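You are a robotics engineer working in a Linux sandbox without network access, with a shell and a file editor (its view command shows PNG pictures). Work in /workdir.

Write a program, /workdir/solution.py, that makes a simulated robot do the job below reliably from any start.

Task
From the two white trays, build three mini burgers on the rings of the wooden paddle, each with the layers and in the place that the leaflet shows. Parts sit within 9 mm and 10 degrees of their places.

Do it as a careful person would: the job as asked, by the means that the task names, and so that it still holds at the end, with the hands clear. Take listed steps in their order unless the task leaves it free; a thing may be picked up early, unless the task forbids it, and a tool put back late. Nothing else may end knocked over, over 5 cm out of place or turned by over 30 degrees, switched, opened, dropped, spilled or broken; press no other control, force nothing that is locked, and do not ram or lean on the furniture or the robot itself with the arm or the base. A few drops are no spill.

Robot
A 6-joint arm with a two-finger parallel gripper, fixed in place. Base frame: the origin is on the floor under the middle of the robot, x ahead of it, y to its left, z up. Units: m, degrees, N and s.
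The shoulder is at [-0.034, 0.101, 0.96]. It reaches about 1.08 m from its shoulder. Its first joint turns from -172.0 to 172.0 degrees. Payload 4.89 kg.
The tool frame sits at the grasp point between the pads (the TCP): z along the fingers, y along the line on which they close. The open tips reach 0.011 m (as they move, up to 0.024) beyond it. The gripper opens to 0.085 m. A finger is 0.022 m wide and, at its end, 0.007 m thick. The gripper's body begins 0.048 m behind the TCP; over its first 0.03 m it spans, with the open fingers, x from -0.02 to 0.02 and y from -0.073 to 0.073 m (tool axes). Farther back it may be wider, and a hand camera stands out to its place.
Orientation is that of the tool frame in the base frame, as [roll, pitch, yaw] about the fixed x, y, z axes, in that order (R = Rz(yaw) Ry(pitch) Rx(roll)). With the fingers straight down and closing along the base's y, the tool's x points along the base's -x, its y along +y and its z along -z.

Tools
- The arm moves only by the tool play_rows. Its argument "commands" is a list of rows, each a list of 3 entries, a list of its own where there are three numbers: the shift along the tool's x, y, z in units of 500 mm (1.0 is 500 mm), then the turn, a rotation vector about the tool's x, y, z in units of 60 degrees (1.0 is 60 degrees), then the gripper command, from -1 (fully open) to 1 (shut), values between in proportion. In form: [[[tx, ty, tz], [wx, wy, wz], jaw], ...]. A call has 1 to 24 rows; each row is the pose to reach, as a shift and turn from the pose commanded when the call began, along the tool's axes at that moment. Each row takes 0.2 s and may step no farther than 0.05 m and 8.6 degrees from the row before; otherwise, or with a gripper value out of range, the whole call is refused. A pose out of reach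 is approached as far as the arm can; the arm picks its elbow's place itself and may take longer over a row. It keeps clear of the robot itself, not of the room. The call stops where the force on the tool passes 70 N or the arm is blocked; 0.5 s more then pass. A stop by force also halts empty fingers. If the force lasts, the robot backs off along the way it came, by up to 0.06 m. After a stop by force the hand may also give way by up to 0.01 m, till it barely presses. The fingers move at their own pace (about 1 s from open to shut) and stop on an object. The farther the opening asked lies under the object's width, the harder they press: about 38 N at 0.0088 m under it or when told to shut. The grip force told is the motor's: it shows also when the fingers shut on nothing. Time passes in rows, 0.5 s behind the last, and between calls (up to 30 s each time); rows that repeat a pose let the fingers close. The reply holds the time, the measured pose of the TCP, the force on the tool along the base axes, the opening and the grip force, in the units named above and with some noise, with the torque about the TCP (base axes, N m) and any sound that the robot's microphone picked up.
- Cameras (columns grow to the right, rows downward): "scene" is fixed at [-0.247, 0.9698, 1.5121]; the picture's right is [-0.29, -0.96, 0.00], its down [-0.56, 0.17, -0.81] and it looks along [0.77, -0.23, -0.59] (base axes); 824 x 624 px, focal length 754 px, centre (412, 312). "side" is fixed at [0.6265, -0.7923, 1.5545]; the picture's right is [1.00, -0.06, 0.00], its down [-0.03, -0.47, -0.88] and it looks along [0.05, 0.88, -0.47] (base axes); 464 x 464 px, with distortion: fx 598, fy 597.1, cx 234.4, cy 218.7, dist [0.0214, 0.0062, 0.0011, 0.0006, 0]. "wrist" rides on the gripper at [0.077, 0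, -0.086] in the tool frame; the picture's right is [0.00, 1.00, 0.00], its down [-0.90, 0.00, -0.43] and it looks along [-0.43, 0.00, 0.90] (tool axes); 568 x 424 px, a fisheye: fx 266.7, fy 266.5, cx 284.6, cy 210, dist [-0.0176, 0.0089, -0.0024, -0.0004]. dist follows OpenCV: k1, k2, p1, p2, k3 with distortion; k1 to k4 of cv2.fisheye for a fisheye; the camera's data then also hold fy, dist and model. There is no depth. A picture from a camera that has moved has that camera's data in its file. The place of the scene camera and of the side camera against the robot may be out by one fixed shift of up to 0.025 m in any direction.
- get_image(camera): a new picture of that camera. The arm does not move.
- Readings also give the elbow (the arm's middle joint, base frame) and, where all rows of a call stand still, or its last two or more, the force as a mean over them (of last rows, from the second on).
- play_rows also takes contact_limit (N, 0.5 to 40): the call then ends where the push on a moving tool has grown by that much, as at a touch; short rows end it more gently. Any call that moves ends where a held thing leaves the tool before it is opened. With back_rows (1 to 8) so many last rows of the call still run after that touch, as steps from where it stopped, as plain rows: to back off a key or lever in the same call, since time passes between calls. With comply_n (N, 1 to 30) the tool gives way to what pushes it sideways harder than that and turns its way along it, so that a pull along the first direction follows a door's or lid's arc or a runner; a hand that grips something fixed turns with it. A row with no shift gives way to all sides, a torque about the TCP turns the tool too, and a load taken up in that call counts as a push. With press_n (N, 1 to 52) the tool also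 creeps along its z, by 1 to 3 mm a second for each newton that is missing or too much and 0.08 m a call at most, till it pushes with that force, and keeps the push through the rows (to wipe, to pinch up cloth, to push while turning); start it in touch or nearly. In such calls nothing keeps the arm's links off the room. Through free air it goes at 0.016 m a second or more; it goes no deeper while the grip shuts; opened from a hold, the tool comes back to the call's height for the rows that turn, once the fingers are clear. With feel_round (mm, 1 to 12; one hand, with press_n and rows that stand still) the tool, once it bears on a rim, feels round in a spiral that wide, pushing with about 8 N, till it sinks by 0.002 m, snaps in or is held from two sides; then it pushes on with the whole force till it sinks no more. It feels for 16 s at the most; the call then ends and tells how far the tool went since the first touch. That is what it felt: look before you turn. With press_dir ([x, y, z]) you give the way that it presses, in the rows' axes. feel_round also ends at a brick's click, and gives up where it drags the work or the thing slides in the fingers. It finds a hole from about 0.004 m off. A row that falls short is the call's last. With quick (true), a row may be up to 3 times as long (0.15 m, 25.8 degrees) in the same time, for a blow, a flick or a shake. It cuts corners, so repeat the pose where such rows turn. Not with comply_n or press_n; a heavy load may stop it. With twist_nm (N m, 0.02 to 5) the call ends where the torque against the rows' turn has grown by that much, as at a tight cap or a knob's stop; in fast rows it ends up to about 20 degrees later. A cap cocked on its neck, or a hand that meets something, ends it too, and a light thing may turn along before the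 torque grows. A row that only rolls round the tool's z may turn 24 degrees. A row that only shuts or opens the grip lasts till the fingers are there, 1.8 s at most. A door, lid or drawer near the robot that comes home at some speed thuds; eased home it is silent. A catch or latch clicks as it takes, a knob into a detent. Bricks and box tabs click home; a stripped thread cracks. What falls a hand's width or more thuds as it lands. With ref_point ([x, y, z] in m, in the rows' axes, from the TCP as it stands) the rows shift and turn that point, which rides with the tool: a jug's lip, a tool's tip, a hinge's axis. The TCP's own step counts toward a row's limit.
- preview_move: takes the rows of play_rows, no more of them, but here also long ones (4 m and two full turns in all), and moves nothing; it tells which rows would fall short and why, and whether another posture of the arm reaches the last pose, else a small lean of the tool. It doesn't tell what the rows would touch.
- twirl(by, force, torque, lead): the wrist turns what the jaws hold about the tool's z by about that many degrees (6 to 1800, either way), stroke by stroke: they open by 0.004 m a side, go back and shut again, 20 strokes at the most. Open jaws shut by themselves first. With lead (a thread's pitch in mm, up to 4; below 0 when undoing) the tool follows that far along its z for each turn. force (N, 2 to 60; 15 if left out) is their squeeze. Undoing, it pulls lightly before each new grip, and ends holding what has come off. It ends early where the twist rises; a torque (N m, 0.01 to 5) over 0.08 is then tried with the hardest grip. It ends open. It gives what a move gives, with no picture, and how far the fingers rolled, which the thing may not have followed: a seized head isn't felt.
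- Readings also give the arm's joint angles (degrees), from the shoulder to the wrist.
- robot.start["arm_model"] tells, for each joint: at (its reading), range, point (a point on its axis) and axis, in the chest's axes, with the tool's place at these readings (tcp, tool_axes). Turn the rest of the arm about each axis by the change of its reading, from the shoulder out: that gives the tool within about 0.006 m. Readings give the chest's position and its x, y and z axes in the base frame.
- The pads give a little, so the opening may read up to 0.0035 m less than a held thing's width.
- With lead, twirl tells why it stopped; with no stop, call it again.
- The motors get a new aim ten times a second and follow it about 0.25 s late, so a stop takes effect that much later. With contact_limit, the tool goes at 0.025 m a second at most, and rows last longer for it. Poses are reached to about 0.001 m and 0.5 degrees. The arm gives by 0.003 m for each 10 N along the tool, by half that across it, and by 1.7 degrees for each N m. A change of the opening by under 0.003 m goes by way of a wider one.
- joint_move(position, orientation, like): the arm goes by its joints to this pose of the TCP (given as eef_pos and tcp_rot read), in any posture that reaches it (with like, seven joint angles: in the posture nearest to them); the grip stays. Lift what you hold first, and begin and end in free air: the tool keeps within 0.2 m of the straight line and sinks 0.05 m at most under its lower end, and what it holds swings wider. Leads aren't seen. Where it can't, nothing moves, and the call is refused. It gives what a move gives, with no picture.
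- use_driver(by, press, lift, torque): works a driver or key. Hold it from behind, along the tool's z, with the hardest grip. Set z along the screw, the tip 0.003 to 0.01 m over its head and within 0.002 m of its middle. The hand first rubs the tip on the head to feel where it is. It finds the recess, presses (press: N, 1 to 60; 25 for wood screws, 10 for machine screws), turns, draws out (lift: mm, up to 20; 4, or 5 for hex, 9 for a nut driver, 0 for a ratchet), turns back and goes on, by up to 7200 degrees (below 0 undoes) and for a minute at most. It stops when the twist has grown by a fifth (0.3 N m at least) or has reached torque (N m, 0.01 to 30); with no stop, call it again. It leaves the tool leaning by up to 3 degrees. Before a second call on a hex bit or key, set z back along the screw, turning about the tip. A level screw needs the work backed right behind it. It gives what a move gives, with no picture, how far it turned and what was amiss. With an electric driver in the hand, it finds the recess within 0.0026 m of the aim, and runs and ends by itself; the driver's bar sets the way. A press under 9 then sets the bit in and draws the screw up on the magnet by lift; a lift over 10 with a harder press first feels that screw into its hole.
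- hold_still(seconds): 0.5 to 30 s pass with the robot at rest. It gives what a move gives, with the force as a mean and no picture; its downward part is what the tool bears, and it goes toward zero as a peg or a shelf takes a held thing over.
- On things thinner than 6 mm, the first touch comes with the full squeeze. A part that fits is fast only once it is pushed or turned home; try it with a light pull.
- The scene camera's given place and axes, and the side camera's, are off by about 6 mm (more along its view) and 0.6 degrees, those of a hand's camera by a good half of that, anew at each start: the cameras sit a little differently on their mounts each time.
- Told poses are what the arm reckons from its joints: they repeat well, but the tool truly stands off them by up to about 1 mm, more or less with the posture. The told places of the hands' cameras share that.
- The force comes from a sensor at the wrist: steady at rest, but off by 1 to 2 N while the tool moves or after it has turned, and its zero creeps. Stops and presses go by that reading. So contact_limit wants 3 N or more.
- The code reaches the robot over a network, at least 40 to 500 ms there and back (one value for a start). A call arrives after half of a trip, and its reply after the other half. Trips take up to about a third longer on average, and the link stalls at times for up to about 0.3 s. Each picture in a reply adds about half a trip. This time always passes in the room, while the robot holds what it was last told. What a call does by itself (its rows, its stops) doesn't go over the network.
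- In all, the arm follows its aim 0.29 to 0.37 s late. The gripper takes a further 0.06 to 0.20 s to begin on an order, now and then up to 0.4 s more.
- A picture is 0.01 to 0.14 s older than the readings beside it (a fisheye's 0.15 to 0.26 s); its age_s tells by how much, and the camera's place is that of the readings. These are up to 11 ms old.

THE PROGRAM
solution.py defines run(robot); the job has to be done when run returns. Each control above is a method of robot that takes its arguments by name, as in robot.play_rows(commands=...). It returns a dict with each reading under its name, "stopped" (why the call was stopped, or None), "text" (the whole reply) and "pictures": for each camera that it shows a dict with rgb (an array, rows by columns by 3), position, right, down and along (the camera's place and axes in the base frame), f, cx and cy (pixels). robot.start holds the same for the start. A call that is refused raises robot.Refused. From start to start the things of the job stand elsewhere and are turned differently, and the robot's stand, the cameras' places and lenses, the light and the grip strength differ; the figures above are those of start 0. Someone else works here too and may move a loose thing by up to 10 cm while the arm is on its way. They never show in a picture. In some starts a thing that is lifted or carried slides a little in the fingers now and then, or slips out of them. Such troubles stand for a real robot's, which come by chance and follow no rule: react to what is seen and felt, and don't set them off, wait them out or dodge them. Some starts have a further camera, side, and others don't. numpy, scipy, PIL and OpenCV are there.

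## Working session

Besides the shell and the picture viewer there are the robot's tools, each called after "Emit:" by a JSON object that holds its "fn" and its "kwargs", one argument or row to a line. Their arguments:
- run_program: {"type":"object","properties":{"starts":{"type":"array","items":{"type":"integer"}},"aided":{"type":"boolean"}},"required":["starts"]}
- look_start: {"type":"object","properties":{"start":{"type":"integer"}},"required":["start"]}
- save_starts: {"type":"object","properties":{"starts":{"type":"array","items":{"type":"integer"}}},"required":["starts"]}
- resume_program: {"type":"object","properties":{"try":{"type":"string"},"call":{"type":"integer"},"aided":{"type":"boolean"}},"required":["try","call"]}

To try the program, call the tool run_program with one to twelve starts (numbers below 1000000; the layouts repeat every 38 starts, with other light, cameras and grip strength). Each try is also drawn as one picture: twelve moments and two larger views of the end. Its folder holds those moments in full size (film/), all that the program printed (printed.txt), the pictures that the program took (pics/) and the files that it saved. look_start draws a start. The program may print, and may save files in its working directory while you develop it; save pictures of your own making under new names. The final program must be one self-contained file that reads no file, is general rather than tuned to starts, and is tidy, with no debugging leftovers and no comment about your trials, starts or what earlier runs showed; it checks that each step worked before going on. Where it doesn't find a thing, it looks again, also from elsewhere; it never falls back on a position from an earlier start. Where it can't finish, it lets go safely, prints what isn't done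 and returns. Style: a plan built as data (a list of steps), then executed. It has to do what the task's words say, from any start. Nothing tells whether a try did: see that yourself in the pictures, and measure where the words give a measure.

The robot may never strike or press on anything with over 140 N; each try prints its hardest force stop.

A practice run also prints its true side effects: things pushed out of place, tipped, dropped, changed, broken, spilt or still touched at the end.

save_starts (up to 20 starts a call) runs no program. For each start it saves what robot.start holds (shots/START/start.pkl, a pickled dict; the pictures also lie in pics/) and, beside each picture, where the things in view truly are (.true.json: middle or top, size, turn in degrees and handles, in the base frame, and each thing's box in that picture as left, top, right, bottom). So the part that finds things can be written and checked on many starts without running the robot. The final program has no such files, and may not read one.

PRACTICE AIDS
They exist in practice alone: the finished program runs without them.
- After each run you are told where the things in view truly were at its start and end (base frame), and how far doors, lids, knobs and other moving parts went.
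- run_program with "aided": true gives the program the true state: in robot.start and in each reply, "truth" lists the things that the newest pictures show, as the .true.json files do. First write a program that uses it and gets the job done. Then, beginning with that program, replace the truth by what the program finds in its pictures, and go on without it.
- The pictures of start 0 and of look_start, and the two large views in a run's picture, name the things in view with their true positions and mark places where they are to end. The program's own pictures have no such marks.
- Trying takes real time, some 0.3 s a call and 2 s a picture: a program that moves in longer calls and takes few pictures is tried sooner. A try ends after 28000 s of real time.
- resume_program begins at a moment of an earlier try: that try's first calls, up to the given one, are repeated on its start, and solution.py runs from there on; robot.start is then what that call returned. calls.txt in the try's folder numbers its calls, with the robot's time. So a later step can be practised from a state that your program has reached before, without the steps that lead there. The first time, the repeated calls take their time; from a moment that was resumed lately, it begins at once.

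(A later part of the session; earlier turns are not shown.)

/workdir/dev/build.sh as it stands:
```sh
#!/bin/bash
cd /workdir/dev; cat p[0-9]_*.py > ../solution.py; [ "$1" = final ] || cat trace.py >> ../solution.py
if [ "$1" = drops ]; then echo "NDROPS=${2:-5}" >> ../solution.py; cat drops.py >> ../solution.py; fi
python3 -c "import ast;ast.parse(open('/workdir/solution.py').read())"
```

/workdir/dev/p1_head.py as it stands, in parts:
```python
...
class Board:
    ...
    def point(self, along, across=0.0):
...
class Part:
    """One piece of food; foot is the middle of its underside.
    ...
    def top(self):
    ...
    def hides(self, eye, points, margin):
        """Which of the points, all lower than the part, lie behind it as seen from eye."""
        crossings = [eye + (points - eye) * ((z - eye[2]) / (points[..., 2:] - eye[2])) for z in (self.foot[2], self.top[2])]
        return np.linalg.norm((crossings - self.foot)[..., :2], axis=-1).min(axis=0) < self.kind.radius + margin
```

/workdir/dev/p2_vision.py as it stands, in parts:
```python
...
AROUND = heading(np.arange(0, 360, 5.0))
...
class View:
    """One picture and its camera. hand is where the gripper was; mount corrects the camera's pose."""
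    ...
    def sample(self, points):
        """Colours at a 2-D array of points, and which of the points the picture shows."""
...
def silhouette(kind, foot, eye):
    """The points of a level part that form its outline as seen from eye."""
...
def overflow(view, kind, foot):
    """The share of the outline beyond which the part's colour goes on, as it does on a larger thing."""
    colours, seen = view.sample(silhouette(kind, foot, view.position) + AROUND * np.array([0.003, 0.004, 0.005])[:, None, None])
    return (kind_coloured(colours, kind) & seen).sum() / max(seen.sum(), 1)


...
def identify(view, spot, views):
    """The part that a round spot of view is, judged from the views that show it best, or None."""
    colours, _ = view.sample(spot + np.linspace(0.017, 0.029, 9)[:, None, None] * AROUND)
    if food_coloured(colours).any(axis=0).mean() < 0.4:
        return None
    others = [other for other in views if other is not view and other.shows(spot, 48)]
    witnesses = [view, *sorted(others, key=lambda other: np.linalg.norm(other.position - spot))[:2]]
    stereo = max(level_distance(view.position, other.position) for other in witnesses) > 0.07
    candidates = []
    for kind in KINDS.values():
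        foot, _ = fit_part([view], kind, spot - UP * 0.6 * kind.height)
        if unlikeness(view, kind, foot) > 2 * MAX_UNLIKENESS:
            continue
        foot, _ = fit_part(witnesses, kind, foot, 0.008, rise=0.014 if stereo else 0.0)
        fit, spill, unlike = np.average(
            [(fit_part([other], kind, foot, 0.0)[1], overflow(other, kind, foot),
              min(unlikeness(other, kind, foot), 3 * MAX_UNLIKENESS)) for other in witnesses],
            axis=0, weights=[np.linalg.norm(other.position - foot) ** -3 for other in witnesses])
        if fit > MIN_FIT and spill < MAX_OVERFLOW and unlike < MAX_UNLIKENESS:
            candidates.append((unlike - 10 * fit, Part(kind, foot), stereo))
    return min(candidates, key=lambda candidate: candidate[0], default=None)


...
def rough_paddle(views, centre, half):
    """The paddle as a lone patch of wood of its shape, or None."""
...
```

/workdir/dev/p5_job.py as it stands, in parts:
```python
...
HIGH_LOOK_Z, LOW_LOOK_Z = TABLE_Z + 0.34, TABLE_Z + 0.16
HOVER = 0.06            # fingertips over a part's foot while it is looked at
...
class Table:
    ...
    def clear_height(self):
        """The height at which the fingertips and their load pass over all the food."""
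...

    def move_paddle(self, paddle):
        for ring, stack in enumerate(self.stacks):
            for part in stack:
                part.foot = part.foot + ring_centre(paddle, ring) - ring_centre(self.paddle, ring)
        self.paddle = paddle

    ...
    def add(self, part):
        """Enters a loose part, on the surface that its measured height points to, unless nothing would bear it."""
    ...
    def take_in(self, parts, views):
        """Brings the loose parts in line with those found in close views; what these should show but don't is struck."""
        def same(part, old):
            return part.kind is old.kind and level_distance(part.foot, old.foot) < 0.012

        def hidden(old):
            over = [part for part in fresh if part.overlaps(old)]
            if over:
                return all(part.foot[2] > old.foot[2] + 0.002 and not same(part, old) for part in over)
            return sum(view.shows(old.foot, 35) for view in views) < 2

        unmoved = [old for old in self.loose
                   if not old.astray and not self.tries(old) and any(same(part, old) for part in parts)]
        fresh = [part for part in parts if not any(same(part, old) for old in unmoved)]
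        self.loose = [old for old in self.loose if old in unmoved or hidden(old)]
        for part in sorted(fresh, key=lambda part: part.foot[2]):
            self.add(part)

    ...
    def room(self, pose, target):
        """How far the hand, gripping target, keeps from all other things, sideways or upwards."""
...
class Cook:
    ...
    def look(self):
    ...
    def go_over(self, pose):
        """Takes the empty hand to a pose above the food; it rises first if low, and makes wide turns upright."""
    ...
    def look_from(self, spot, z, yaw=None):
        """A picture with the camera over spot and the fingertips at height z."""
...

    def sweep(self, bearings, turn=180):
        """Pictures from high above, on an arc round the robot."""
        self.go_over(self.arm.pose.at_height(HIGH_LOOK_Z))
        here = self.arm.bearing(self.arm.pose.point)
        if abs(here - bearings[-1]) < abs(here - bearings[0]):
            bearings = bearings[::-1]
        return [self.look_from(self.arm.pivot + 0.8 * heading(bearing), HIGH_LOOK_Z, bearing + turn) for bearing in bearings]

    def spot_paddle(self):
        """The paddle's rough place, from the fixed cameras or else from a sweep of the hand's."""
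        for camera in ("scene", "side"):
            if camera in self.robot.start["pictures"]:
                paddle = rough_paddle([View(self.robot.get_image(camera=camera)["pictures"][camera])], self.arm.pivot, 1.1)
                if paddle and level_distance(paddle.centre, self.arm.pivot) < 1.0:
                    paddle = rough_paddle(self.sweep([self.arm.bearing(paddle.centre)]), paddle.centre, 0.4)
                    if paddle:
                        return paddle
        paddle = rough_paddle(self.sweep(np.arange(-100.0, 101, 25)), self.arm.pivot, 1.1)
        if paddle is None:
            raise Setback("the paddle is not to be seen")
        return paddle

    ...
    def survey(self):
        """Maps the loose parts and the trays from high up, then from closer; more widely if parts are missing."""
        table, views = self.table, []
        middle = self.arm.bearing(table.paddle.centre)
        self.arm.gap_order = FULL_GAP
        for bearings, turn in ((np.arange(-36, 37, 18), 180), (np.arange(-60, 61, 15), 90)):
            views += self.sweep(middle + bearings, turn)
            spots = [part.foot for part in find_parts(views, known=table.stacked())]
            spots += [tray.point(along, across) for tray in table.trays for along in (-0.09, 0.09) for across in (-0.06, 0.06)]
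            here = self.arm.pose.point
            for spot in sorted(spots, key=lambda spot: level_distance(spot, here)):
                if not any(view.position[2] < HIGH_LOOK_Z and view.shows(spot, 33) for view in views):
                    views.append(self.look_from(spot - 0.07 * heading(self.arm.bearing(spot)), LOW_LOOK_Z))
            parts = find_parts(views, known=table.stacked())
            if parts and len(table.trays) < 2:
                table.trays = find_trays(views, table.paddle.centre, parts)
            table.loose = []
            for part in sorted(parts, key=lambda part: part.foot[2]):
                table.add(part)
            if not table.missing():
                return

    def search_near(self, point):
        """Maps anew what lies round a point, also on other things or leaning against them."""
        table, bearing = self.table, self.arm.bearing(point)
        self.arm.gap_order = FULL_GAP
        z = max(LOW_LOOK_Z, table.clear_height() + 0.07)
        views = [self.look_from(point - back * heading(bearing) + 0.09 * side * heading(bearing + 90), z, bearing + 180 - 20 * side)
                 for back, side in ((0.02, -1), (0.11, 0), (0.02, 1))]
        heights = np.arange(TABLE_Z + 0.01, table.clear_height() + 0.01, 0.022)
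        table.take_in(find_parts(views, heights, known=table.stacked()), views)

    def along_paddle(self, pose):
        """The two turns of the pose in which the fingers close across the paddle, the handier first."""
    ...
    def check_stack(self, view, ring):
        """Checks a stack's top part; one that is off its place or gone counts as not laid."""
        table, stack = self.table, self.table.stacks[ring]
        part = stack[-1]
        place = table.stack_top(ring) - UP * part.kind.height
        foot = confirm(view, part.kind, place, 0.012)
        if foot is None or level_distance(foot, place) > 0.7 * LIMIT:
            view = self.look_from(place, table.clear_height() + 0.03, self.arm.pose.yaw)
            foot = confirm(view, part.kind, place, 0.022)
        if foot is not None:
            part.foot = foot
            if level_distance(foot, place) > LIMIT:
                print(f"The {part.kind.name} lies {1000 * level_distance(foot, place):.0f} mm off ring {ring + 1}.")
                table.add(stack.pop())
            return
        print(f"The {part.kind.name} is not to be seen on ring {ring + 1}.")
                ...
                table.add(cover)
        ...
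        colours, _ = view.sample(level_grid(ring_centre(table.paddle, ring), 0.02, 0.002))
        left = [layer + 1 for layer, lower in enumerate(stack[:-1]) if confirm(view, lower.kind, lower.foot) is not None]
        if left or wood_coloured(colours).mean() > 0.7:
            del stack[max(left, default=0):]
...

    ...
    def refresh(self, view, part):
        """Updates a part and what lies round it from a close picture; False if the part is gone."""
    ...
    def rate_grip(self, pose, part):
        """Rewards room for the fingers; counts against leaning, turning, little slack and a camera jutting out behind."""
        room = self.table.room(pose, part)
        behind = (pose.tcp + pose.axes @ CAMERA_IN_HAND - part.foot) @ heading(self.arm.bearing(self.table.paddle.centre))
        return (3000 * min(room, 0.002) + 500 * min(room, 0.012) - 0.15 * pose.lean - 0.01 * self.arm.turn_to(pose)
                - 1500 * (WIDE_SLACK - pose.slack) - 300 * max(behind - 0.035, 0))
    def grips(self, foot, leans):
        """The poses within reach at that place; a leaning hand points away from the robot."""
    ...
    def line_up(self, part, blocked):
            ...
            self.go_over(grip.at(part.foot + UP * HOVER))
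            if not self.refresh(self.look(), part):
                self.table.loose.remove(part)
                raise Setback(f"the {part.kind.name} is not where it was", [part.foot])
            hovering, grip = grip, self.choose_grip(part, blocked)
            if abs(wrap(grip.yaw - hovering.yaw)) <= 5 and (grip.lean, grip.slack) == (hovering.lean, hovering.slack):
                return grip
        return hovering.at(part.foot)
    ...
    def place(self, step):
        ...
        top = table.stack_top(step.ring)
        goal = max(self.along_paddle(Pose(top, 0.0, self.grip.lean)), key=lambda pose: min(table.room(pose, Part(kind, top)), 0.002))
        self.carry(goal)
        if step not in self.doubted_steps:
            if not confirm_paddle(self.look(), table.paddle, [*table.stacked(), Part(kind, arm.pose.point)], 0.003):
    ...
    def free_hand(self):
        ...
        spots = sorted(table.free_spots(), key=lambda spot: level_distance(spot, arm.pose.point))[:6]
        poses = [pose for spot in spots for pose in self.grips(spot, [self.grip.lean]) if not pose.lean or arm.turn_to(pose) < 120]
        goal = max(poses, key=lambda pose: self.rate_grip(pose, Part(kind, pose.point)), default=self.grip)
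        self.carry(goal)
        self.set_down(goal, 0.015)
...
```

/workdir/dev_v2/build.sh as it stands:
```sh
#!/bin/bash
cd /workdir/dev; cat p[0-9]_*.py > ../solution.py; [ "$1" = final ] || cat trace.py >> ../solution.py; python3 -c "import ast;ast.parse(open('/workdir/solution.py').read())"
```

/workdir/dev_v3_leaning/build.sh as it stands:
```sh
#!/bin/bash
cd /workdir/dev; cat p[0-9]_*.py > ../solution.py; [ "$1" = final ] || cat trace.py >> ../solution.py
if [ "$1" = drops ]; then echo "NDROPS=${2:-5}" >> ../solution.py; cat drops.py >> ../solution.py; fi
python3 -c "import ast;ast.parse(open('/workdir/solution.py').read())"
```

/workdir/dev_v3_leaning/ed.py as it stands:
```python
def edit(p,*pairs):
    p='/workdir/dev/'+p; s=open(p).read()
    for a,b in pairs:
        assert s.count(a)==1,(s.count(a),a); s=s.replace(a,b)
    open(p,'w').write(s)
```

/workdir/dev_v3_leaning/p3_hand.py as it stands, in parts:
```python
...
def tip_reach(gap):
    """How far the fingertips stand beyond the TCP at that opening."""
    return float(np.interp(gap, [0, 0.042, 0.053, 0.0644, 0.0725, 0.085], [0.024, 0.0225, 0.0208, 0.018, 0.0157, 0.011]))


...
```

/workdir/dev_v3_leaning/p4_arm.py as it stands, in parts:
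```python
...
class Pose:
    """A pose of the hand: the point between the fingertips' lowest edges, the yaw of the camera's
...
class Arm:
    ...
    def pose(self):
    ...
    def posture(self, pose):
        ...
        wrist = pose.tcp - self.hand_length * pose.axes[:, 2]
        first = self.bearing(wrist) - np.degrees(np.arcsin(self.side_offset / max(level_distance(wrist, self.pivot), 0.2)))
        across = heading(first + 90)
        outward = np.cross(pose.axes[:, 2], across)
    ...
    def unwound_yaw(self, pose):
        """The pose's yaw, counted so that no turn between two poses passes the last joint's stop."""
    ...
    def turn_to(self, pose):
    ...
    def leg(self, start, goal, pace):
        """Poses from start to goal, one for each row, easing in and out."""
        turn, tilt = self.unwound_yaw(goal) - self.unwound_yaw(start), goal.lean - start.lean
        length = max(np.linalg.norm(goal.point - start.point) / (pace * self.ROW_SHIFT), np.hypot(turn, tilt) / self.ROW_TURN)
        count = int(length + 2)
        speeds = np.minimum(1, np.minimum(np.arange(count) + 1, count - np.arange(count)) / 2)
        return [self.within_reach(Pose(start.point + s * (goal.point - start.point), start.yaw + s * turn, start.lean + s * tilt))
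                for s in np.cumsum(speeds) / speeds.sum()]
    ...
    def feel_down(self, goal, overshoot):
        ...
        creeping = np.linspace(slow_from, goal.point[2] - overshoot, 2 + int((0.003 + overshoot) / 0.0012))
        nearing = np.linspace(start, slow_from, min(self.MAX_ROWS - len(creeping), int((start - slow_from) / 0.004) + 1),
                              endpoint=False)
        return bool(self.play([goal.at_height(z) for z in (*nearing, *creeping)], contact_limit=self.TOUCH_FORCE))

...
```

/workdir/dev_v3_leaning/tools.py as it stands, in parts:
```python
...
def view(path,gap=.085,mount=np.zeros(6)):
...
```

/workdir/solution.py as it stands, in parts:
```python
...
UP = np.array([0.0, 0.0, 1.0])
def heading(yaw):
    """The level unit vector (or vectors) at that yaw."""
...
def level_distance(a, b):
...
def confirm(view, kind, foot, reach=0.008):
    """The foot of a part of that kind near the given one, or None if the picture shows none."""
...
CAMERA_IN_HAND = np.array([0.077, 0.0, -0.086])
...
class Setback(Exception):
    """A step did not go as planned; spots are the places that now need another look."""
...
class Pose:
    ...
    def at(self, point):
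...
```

View /workdir/tmp/m1.png

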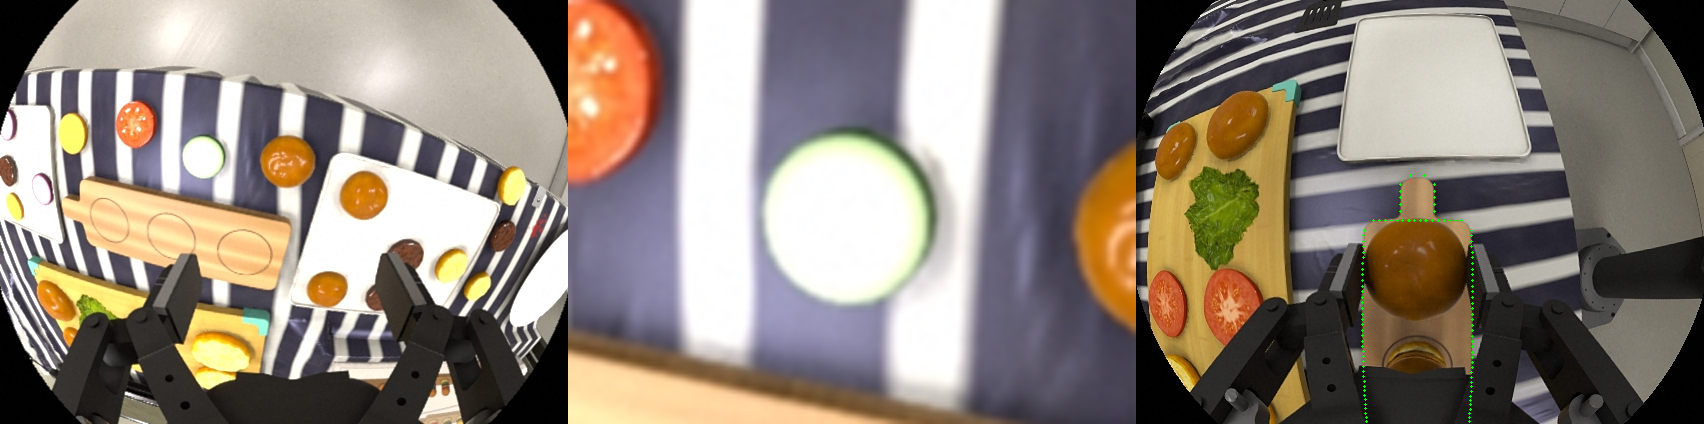

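```bash
cd /workdir && cp -r dev dev_v3 && cd dev && python3 - <<'E'
from ed import edit
edit('p5_job.py',
('''    def sweep(self, bearings, turn=180):''',
'''    def look_aslant(self, spot):
        """A picture of spot from another side, where glare that hides a part falls elsewhere."""
        hand, bearing = self.arm.hand, self.arm.bearing(spot)
        aside = max((spot + 0.09 * heading(bearing + turn) for turn in (-105, 105)),
                    key=lambda place: level_distance(place, hand.position + hand.axes @ CAMERA_IN_HAND))
        return self.look_from(aside, self.table.look_height())

    def sweep(self, bearings, turn=180):'''),
('''    def move_paddle(self, paddle):''',
'''    def look_height(self):
        return max(LOW_LOOK_Z, self.clear_height() + 0.07)

    def move_paddle(self, paddle):'''),
('''        z = max(LOW_LOOK_Z, table.clear_height() + 0.07)
        views = [self.look_from(point - back * heading(bearing) + 0.09 * side * heading(bearing + 90), z, bearing + 180 - 20 * side)
''',
'''        views = [self.look_from(point - back * heading(bearing) + 0.09 * side * heading(bearing + 90),
                                table.look_height(), bearing + 180 - 20 * side)
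'''),
('''        """Maps anew what lies round a point, also on other things or leaning against them."""''',
'''        """Maps anew what lies round a point, also on other things."""'''),
('''            foot = confirm(view, part.kind, place, 0.022)
''','''            foot = confirm(view, part.kind, place, 0.022)
        if foot is None:
            foot = confirm(self.look_aslant(place), part.kind, place)
'''),
('''            if not self.refresh(self.look(), part):
                self.table.loose.remove(part)
                raise Setback(f"the {part.kind.name} is not where it was", [part.foot])
''','''            if not self.refresh(self.look(), part):
                if not self.refresh(self.look_aslant(part.foot), part):
                    self.table.loose.remove(part)
                    raise Setback(f"the {part.kind.name} is not where it was", [part.foot])
                self.go_over(grip.at(part.foot + UP * HOVER))
'''))
E
./build.sh; cd ..; awk 'length>120{print FILENAME":"FNR": "length}' dev/p*.py; python3 -m pyflakes solution.py 2>&1 | head; ls runs/009_start3/pics | head -20
```

```text
dev/p1_head.py:147: 125
dev/p2_vision.py:239: 128
dev/p2_vision.py:367: 124
dev/p3_hand.py:11: 121
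dev/p4_arm.py:70: 123
dev/p4_arm.py:108: 126
dev/p4_arm.py:111: 130
dev/p4_arm.py:134: 121
dev/p5_job.py:99: 121
dev/p5_job.py:189: 125
dev/p5_job.py:195: 123
dev/p5_job.py:227: 127
dev/p5_job.py:296: 121
dev/p5_job.py:322: 122
dev/p5_job.py:324: 122
dev/p5_job.py:442: 133
dev/p5_job.py:468: 131
python3.13: No module named pyflakes
000_scene.json
000_scene.png
000_side.json
000_side.png
000_wrist.json
000_wrist.png
001_scene.json
001_scene.png
005_wrist.json
005_wrist.png
007_wrist.json
007_wrist.png
010_wrist.json
010_wrist.png
012_wrist.json
012_wrist.png
015_wrist.json
015_wrist.png
019_wrist.json
019_wrist.png
```

```bash
cd /workdir && python3 - <<'E'
import cv2,numpy as np,glob
ims=[]
for s in (3,10,36):
    f=sorted(glob.glob(f'runs/009_start{s}/film/*'))
    print(f[:3],len(f))
    im=cv2.imread(f[-3]); print(im.shape); ims.append(cv2.resize(im,(660,500)))
cv2.imwrite('tmp/m1.png',np.hstack(ims))
E
```

```text
['runs/009_start3/film/00_0s.png', 'runs/009_start3/film/01_21s.png', 'runs/009_start3/film/02_44s.png'] 12
(400, 640, 3)
['runs/009_start10/film/00_0s.png', 'runs/009_start10/film/01_22s.png', 'runs/009_start10/film/02_48s.png'] 12
(400, 640, 3)
['runs/009_start36/film/00_0s.png', 'runs/009_start36/film/01_20s.png', 'runs/009_start36/film/02_42s.png'] 12
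(400, 640, 3)
```

View /workdir/tmp/m1.png

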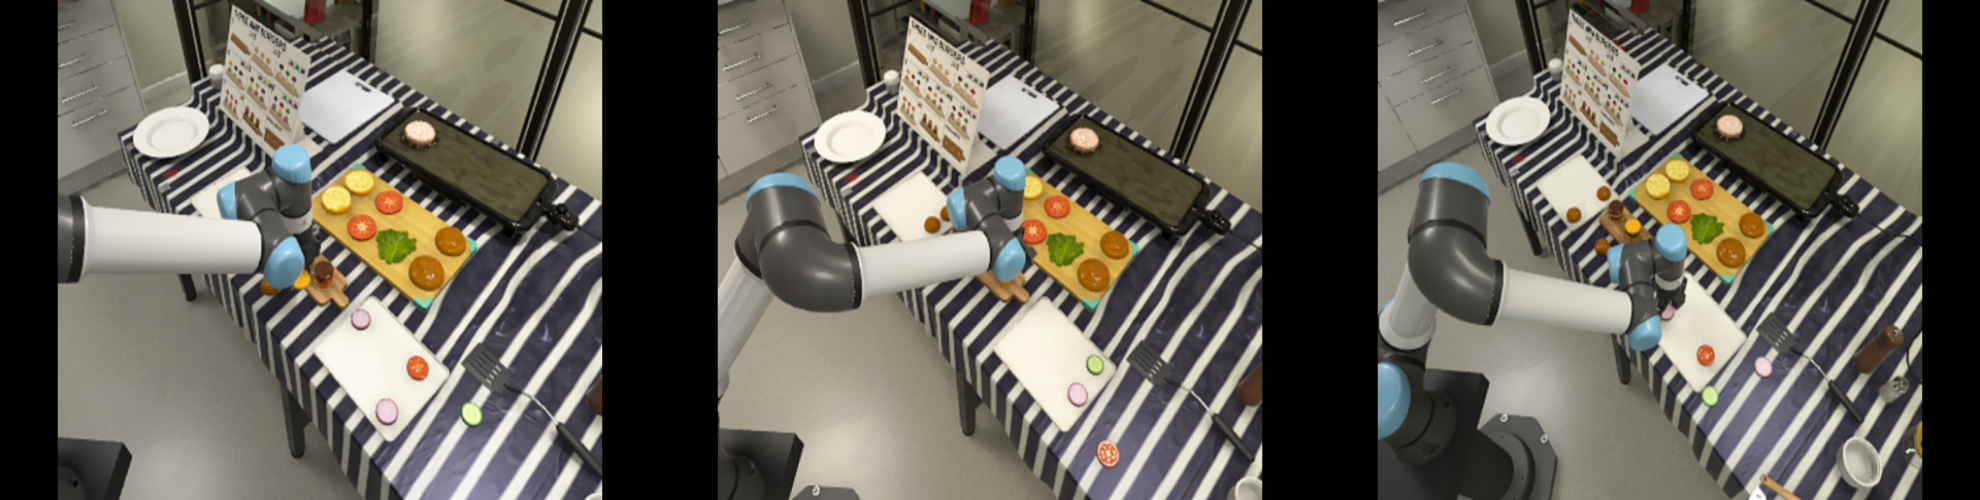

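```bash
cd /workdir && python3 - <<'E'
import cv2,numpy as np,glob
ims=[]
# corners in the 660x500 montage tiles -> 824x624 scene picture
C={3:[(232,5),(309,69),(301,167),(221,114)],10:[(912-660,14),(990-660,79),(976-660,178),(896-660,124)],36:[(1566-1320,10),(1635-1320,68),(1631-1320,163),(1560-1320,113)]}
for s,c in C.items():
    im=cv2.imread(f'runs/009_start{s}/pics/000_scene.png')
    c=np.float32([((x-58)/544*824,y/500*624) for x,y in c])
    fl=cv2.imread(sorted(glob.glob(f'runs/009_start{s}/film/*'))[0])
    H=cv2.getPerspectiveTransform(c,np.float32([(20,20),(520,20),(520,480),(20,480)]))
    ims.append(cv2.warpPerspective(im,H,(540,500),flags=cv2.INTER_CUBIC))
im=cv2.imread('runs/011_start30/pics/000_scene.png')
c=np.float32([((x-56)/528*824,(y-600)/400*624) for x,y in [(56,745),(222,697),(255,797),(110,866)]])
H=cv2.getPerspectiveTransform(c,np.float32([(20,20),(520,20),(520,480),(20,480)]))
ims.append(cv2.warpPerspective(im,H,(540,500),flags=cv2.INTER_CUBIC))
cv2.imwrite('tmp/m1.png',np.vstack([np.hstack(ims[:2]),np.hstack(ims[2:])]))
E
```

```text
(no output)
```

View /workdir/tmp/m1.png

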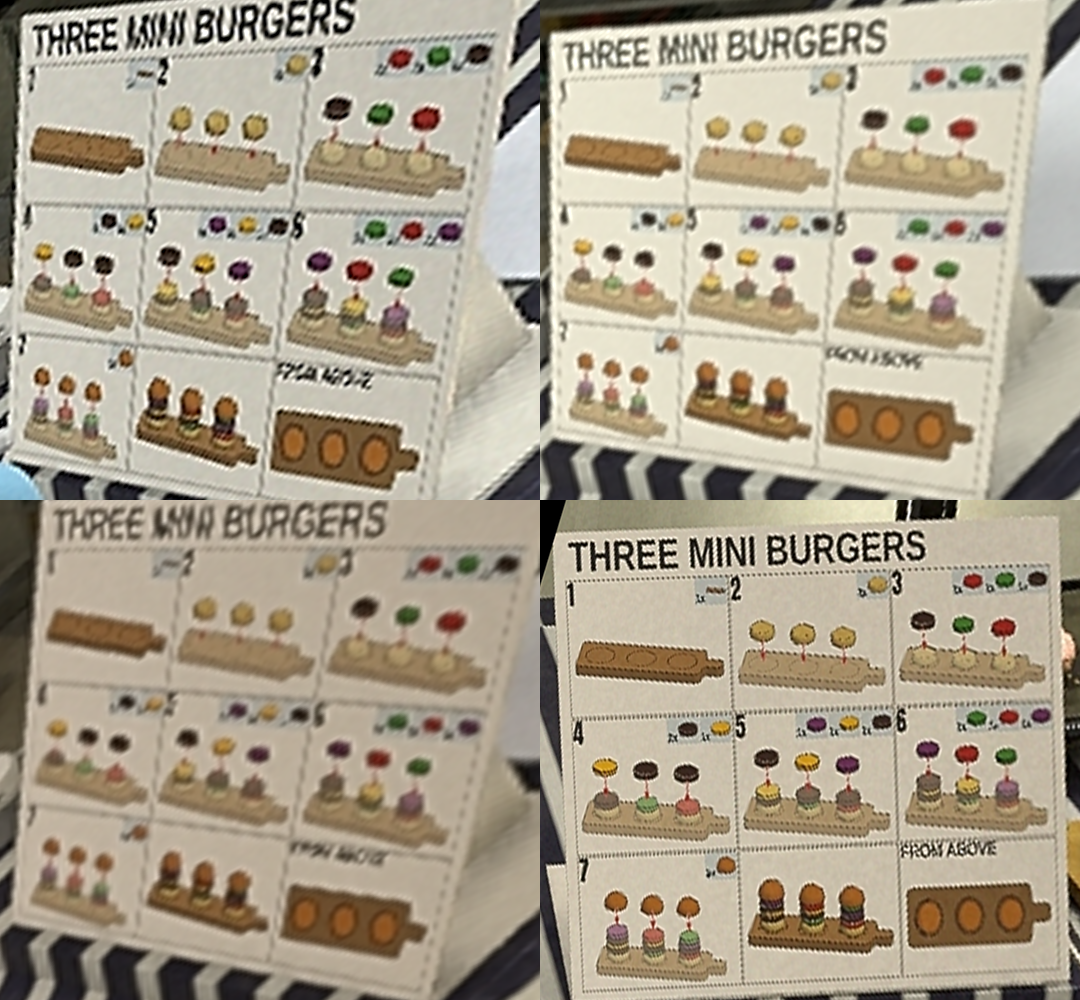

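```bash
cd /workdir/dev && python3 - <<'E'
from ed import edit
edit('p1_head.py',
('''        crossings = [eye + (points - eye) * ((z - eye[2]) / (points[..., 2:] - eye[2])) for z in (self.foot[2], self.top[2])]
''','''        rays = points - eye
        crossings = [eye + rays * (z - eye[2]) / rays[..., 2:] for z in (self.foot[2], self.top[2])]
'''))
edit('p2_vision.py',
('''    colours, seen = view.sample(silhouette(kind, foot, view.position) + AROUND * np.array([0.003, 0.004, 0.005])[:, None, None])
''','''    beyond = AROUND * np.array([0.003, 0.004, 0.005])[:, None, None]
    colours, seen = view.sample(silhouette(kind, foot, view.position) + beyond)
'''),
('''    """The part that a round spot of view is, judged from the views that show it best, or None."""
''','''    """What a round spot of view is, judged from the views that show it best.

    Returns the cost of the match, the part and whether it was seen from two places, or else None.
    """
'''))
edit('p3_hand.py',
('''    return float(np.interp(gap, [0, 0.042, 0.053, 0.0644, 0.0725, 0.085], [0.024, 0.0225, 0.0208, 0.018, 0.0157, 0.011]))
''','''    return np.interp(gap, [0, 0.042, 0.053, 0.0644, 0.0725, 0.085], [0.024, 0.0225, 0.0208, 0.018, 0.0157, 0.011])
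'''))
edit('p4_arm.py',
('''        first = self.bearing(wrist) - np.degrees(np.arcsin(self.side_offset / max(level_distance(wrist, self.pivot), 0.2)))
''','''        distance = max(level_distance(wrist, self.pivot), 0.2)
        first = self.bearing(wrist) - np.degrees(np.arcsin(self.side_offset / distance))
'''),
('''        turn, tilt = self.unwound_yaw(goal) - self.unwound_yaw(start), goal.lean - start.lean
        length = max(np.linalg.norm(goal.point - start.point) / (pace * self.ROW_SHIFT), np.hypot(turn, tilt) / self.ROW_TURN)
        count = int(length + 2)
''','''        shift = goal.point - start.point
        turn, tilt = self.unwound_yaw(goal) - self.unwound_yaw(start), goal.lean - start.lean
        count = int(2 + max(np.linalg.norm(shift) / (pace * self.ROW_SHIFT), np.hypot(turn, tilt) / self.ROW_TURN))
'''),
('''start.point + s * (goal.point - start.point), start.yaw''','''start.point + s * shift, start.yaw'''),
('''        nearing = np.linspace(start, slow_from, min(self.MAX_ROWS - len(creeping), int((start - slow_from) / 0.004) + 1),
                              endpoint=False)
''','''        count = min(self.MAX_ROWS - len(creeping), int((start - slow_from) / 0.004) + 1)
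        nearing = np.linspace(start, slow_from, count, endpoint=False)
'''))
edit('p5_job.py',
('''        """Brings the loose parts in line with those found in close views; what these should show but don't is struck."""
''','''        """Updates the loose parts from those found in close views; what these should show but don't is struck."""
'''),
('''        return [self.look_from(self.arm.pivot + 0.8 * heading(bearing), HIGH_LOOK_Z, bearing + turn) for bearing in bearings]
''','''        return [self.look_from(self.arm.pivot + 0.8 * heading(bearing), HIGH_LOOK_Z, bearing + turn)
                for bearing in bearings]
'''),
('''                paddle = rough_paddle([View(self.robot.get_image(camera=camera)["pictures"][camera])], self.arm.pivot, 1.1)
''','''                view = View(self.robot.get_image(camera=camera)["pictures"][camera])
                paddle = rough_paddle([view], self.arm.pivot, 1.1)
'''),
('''            spots += [tray.point(along, across) for tray in table.trays for along in (-0.09, 0.09) for across in (-0.06, 0.06)]
''','''            spots += [tray.point(along, across)
                      for tray in table.trays for along in (-0.09, 0.09) for across in (-0.06, 0.06)]
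'''),
('''        left = [layer + 1 for layer, lower in enumerate(stack[:-1]) if confirm(view, lower.kind, lower.foot) is not None]
''','''        left = [count for count, lower in enumerate(stack[:-1], 1) if confirm(view, lower.kind, lower.foot) is not None]
'''),
('''        """Rewards room for the fingers; counts against leaning, turning, little slack and a camera jutting out behind."""
''','''        """Rewards room for the fingers; counts against leaning, turning, little slack and a camera on the far side."""
'''),
('''        behind = (pose.tcp + pose.axes @ CAMERA_IN_HAND - part.foot) @ heading(self.arm.bearing(self.table.paddle.centre))
''','''        away = heading(self.arm.bearing(self.table.paddle.centre))
        behind = (pose.tcp + pose.axes @ CAMERA_IN_HAND - part.foot) @ away
'''),
('''        goal = max(self.along_paddle(Pose(top, 0.0, self.grip.lean)), key=lambda pose: min(table.room(pose, Part(kind, top)), 0.002))
''','''        goal = max(self.along_paddle(Pose(top, 0.0, self.grip.lean)),
                   key=lambda pose: min(table.room(pose, Part(kind, top)), 0.002))
'''),
('''        poses = [pose for spot in spots for pose in self.grips(spot, [self.grip.lean]) if not pose.lean or arm.turn_to(pose) < 120]
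''','''        poses = [pose for spot in spots for pose in self.grips(spot, [self.grip.lean])
                 if not pose.lean or arm.turn_to(pose) < 120]
'''))
E
./build.sh; cd ..; awk 'length>120{print FILENAME":"FNR": "length}' dev/p*.py; python3 - <<'E'
import ast,re,glob
src=''.join(open(f).read() for f in sorted(glob.glob('/workdir/dev/p[0-9]_*.py')))
t=ast.parse(src); names=set()
for n in ast.walk(t):
    if isinstance(n,(ast.FunctionDef,ast.ClassDef)): names.add(n.name)
    if isinstance(n,ast.Name) and isinstance(n.ctx,ast.Store): names.add(n.id)
    if isinstance(n,ast.Attribute) and isinstance(n.ctx,ast.Store): names.add(n.attr)
    if isinstance(n,ast.arg): names.add(n.arg)
print([n for n in names if len(re.findall(r'\b'+n+r'\b',src))<2])
E
```

```text
dev/p2_vision.py:371: 124
['__str__', 'run']
```

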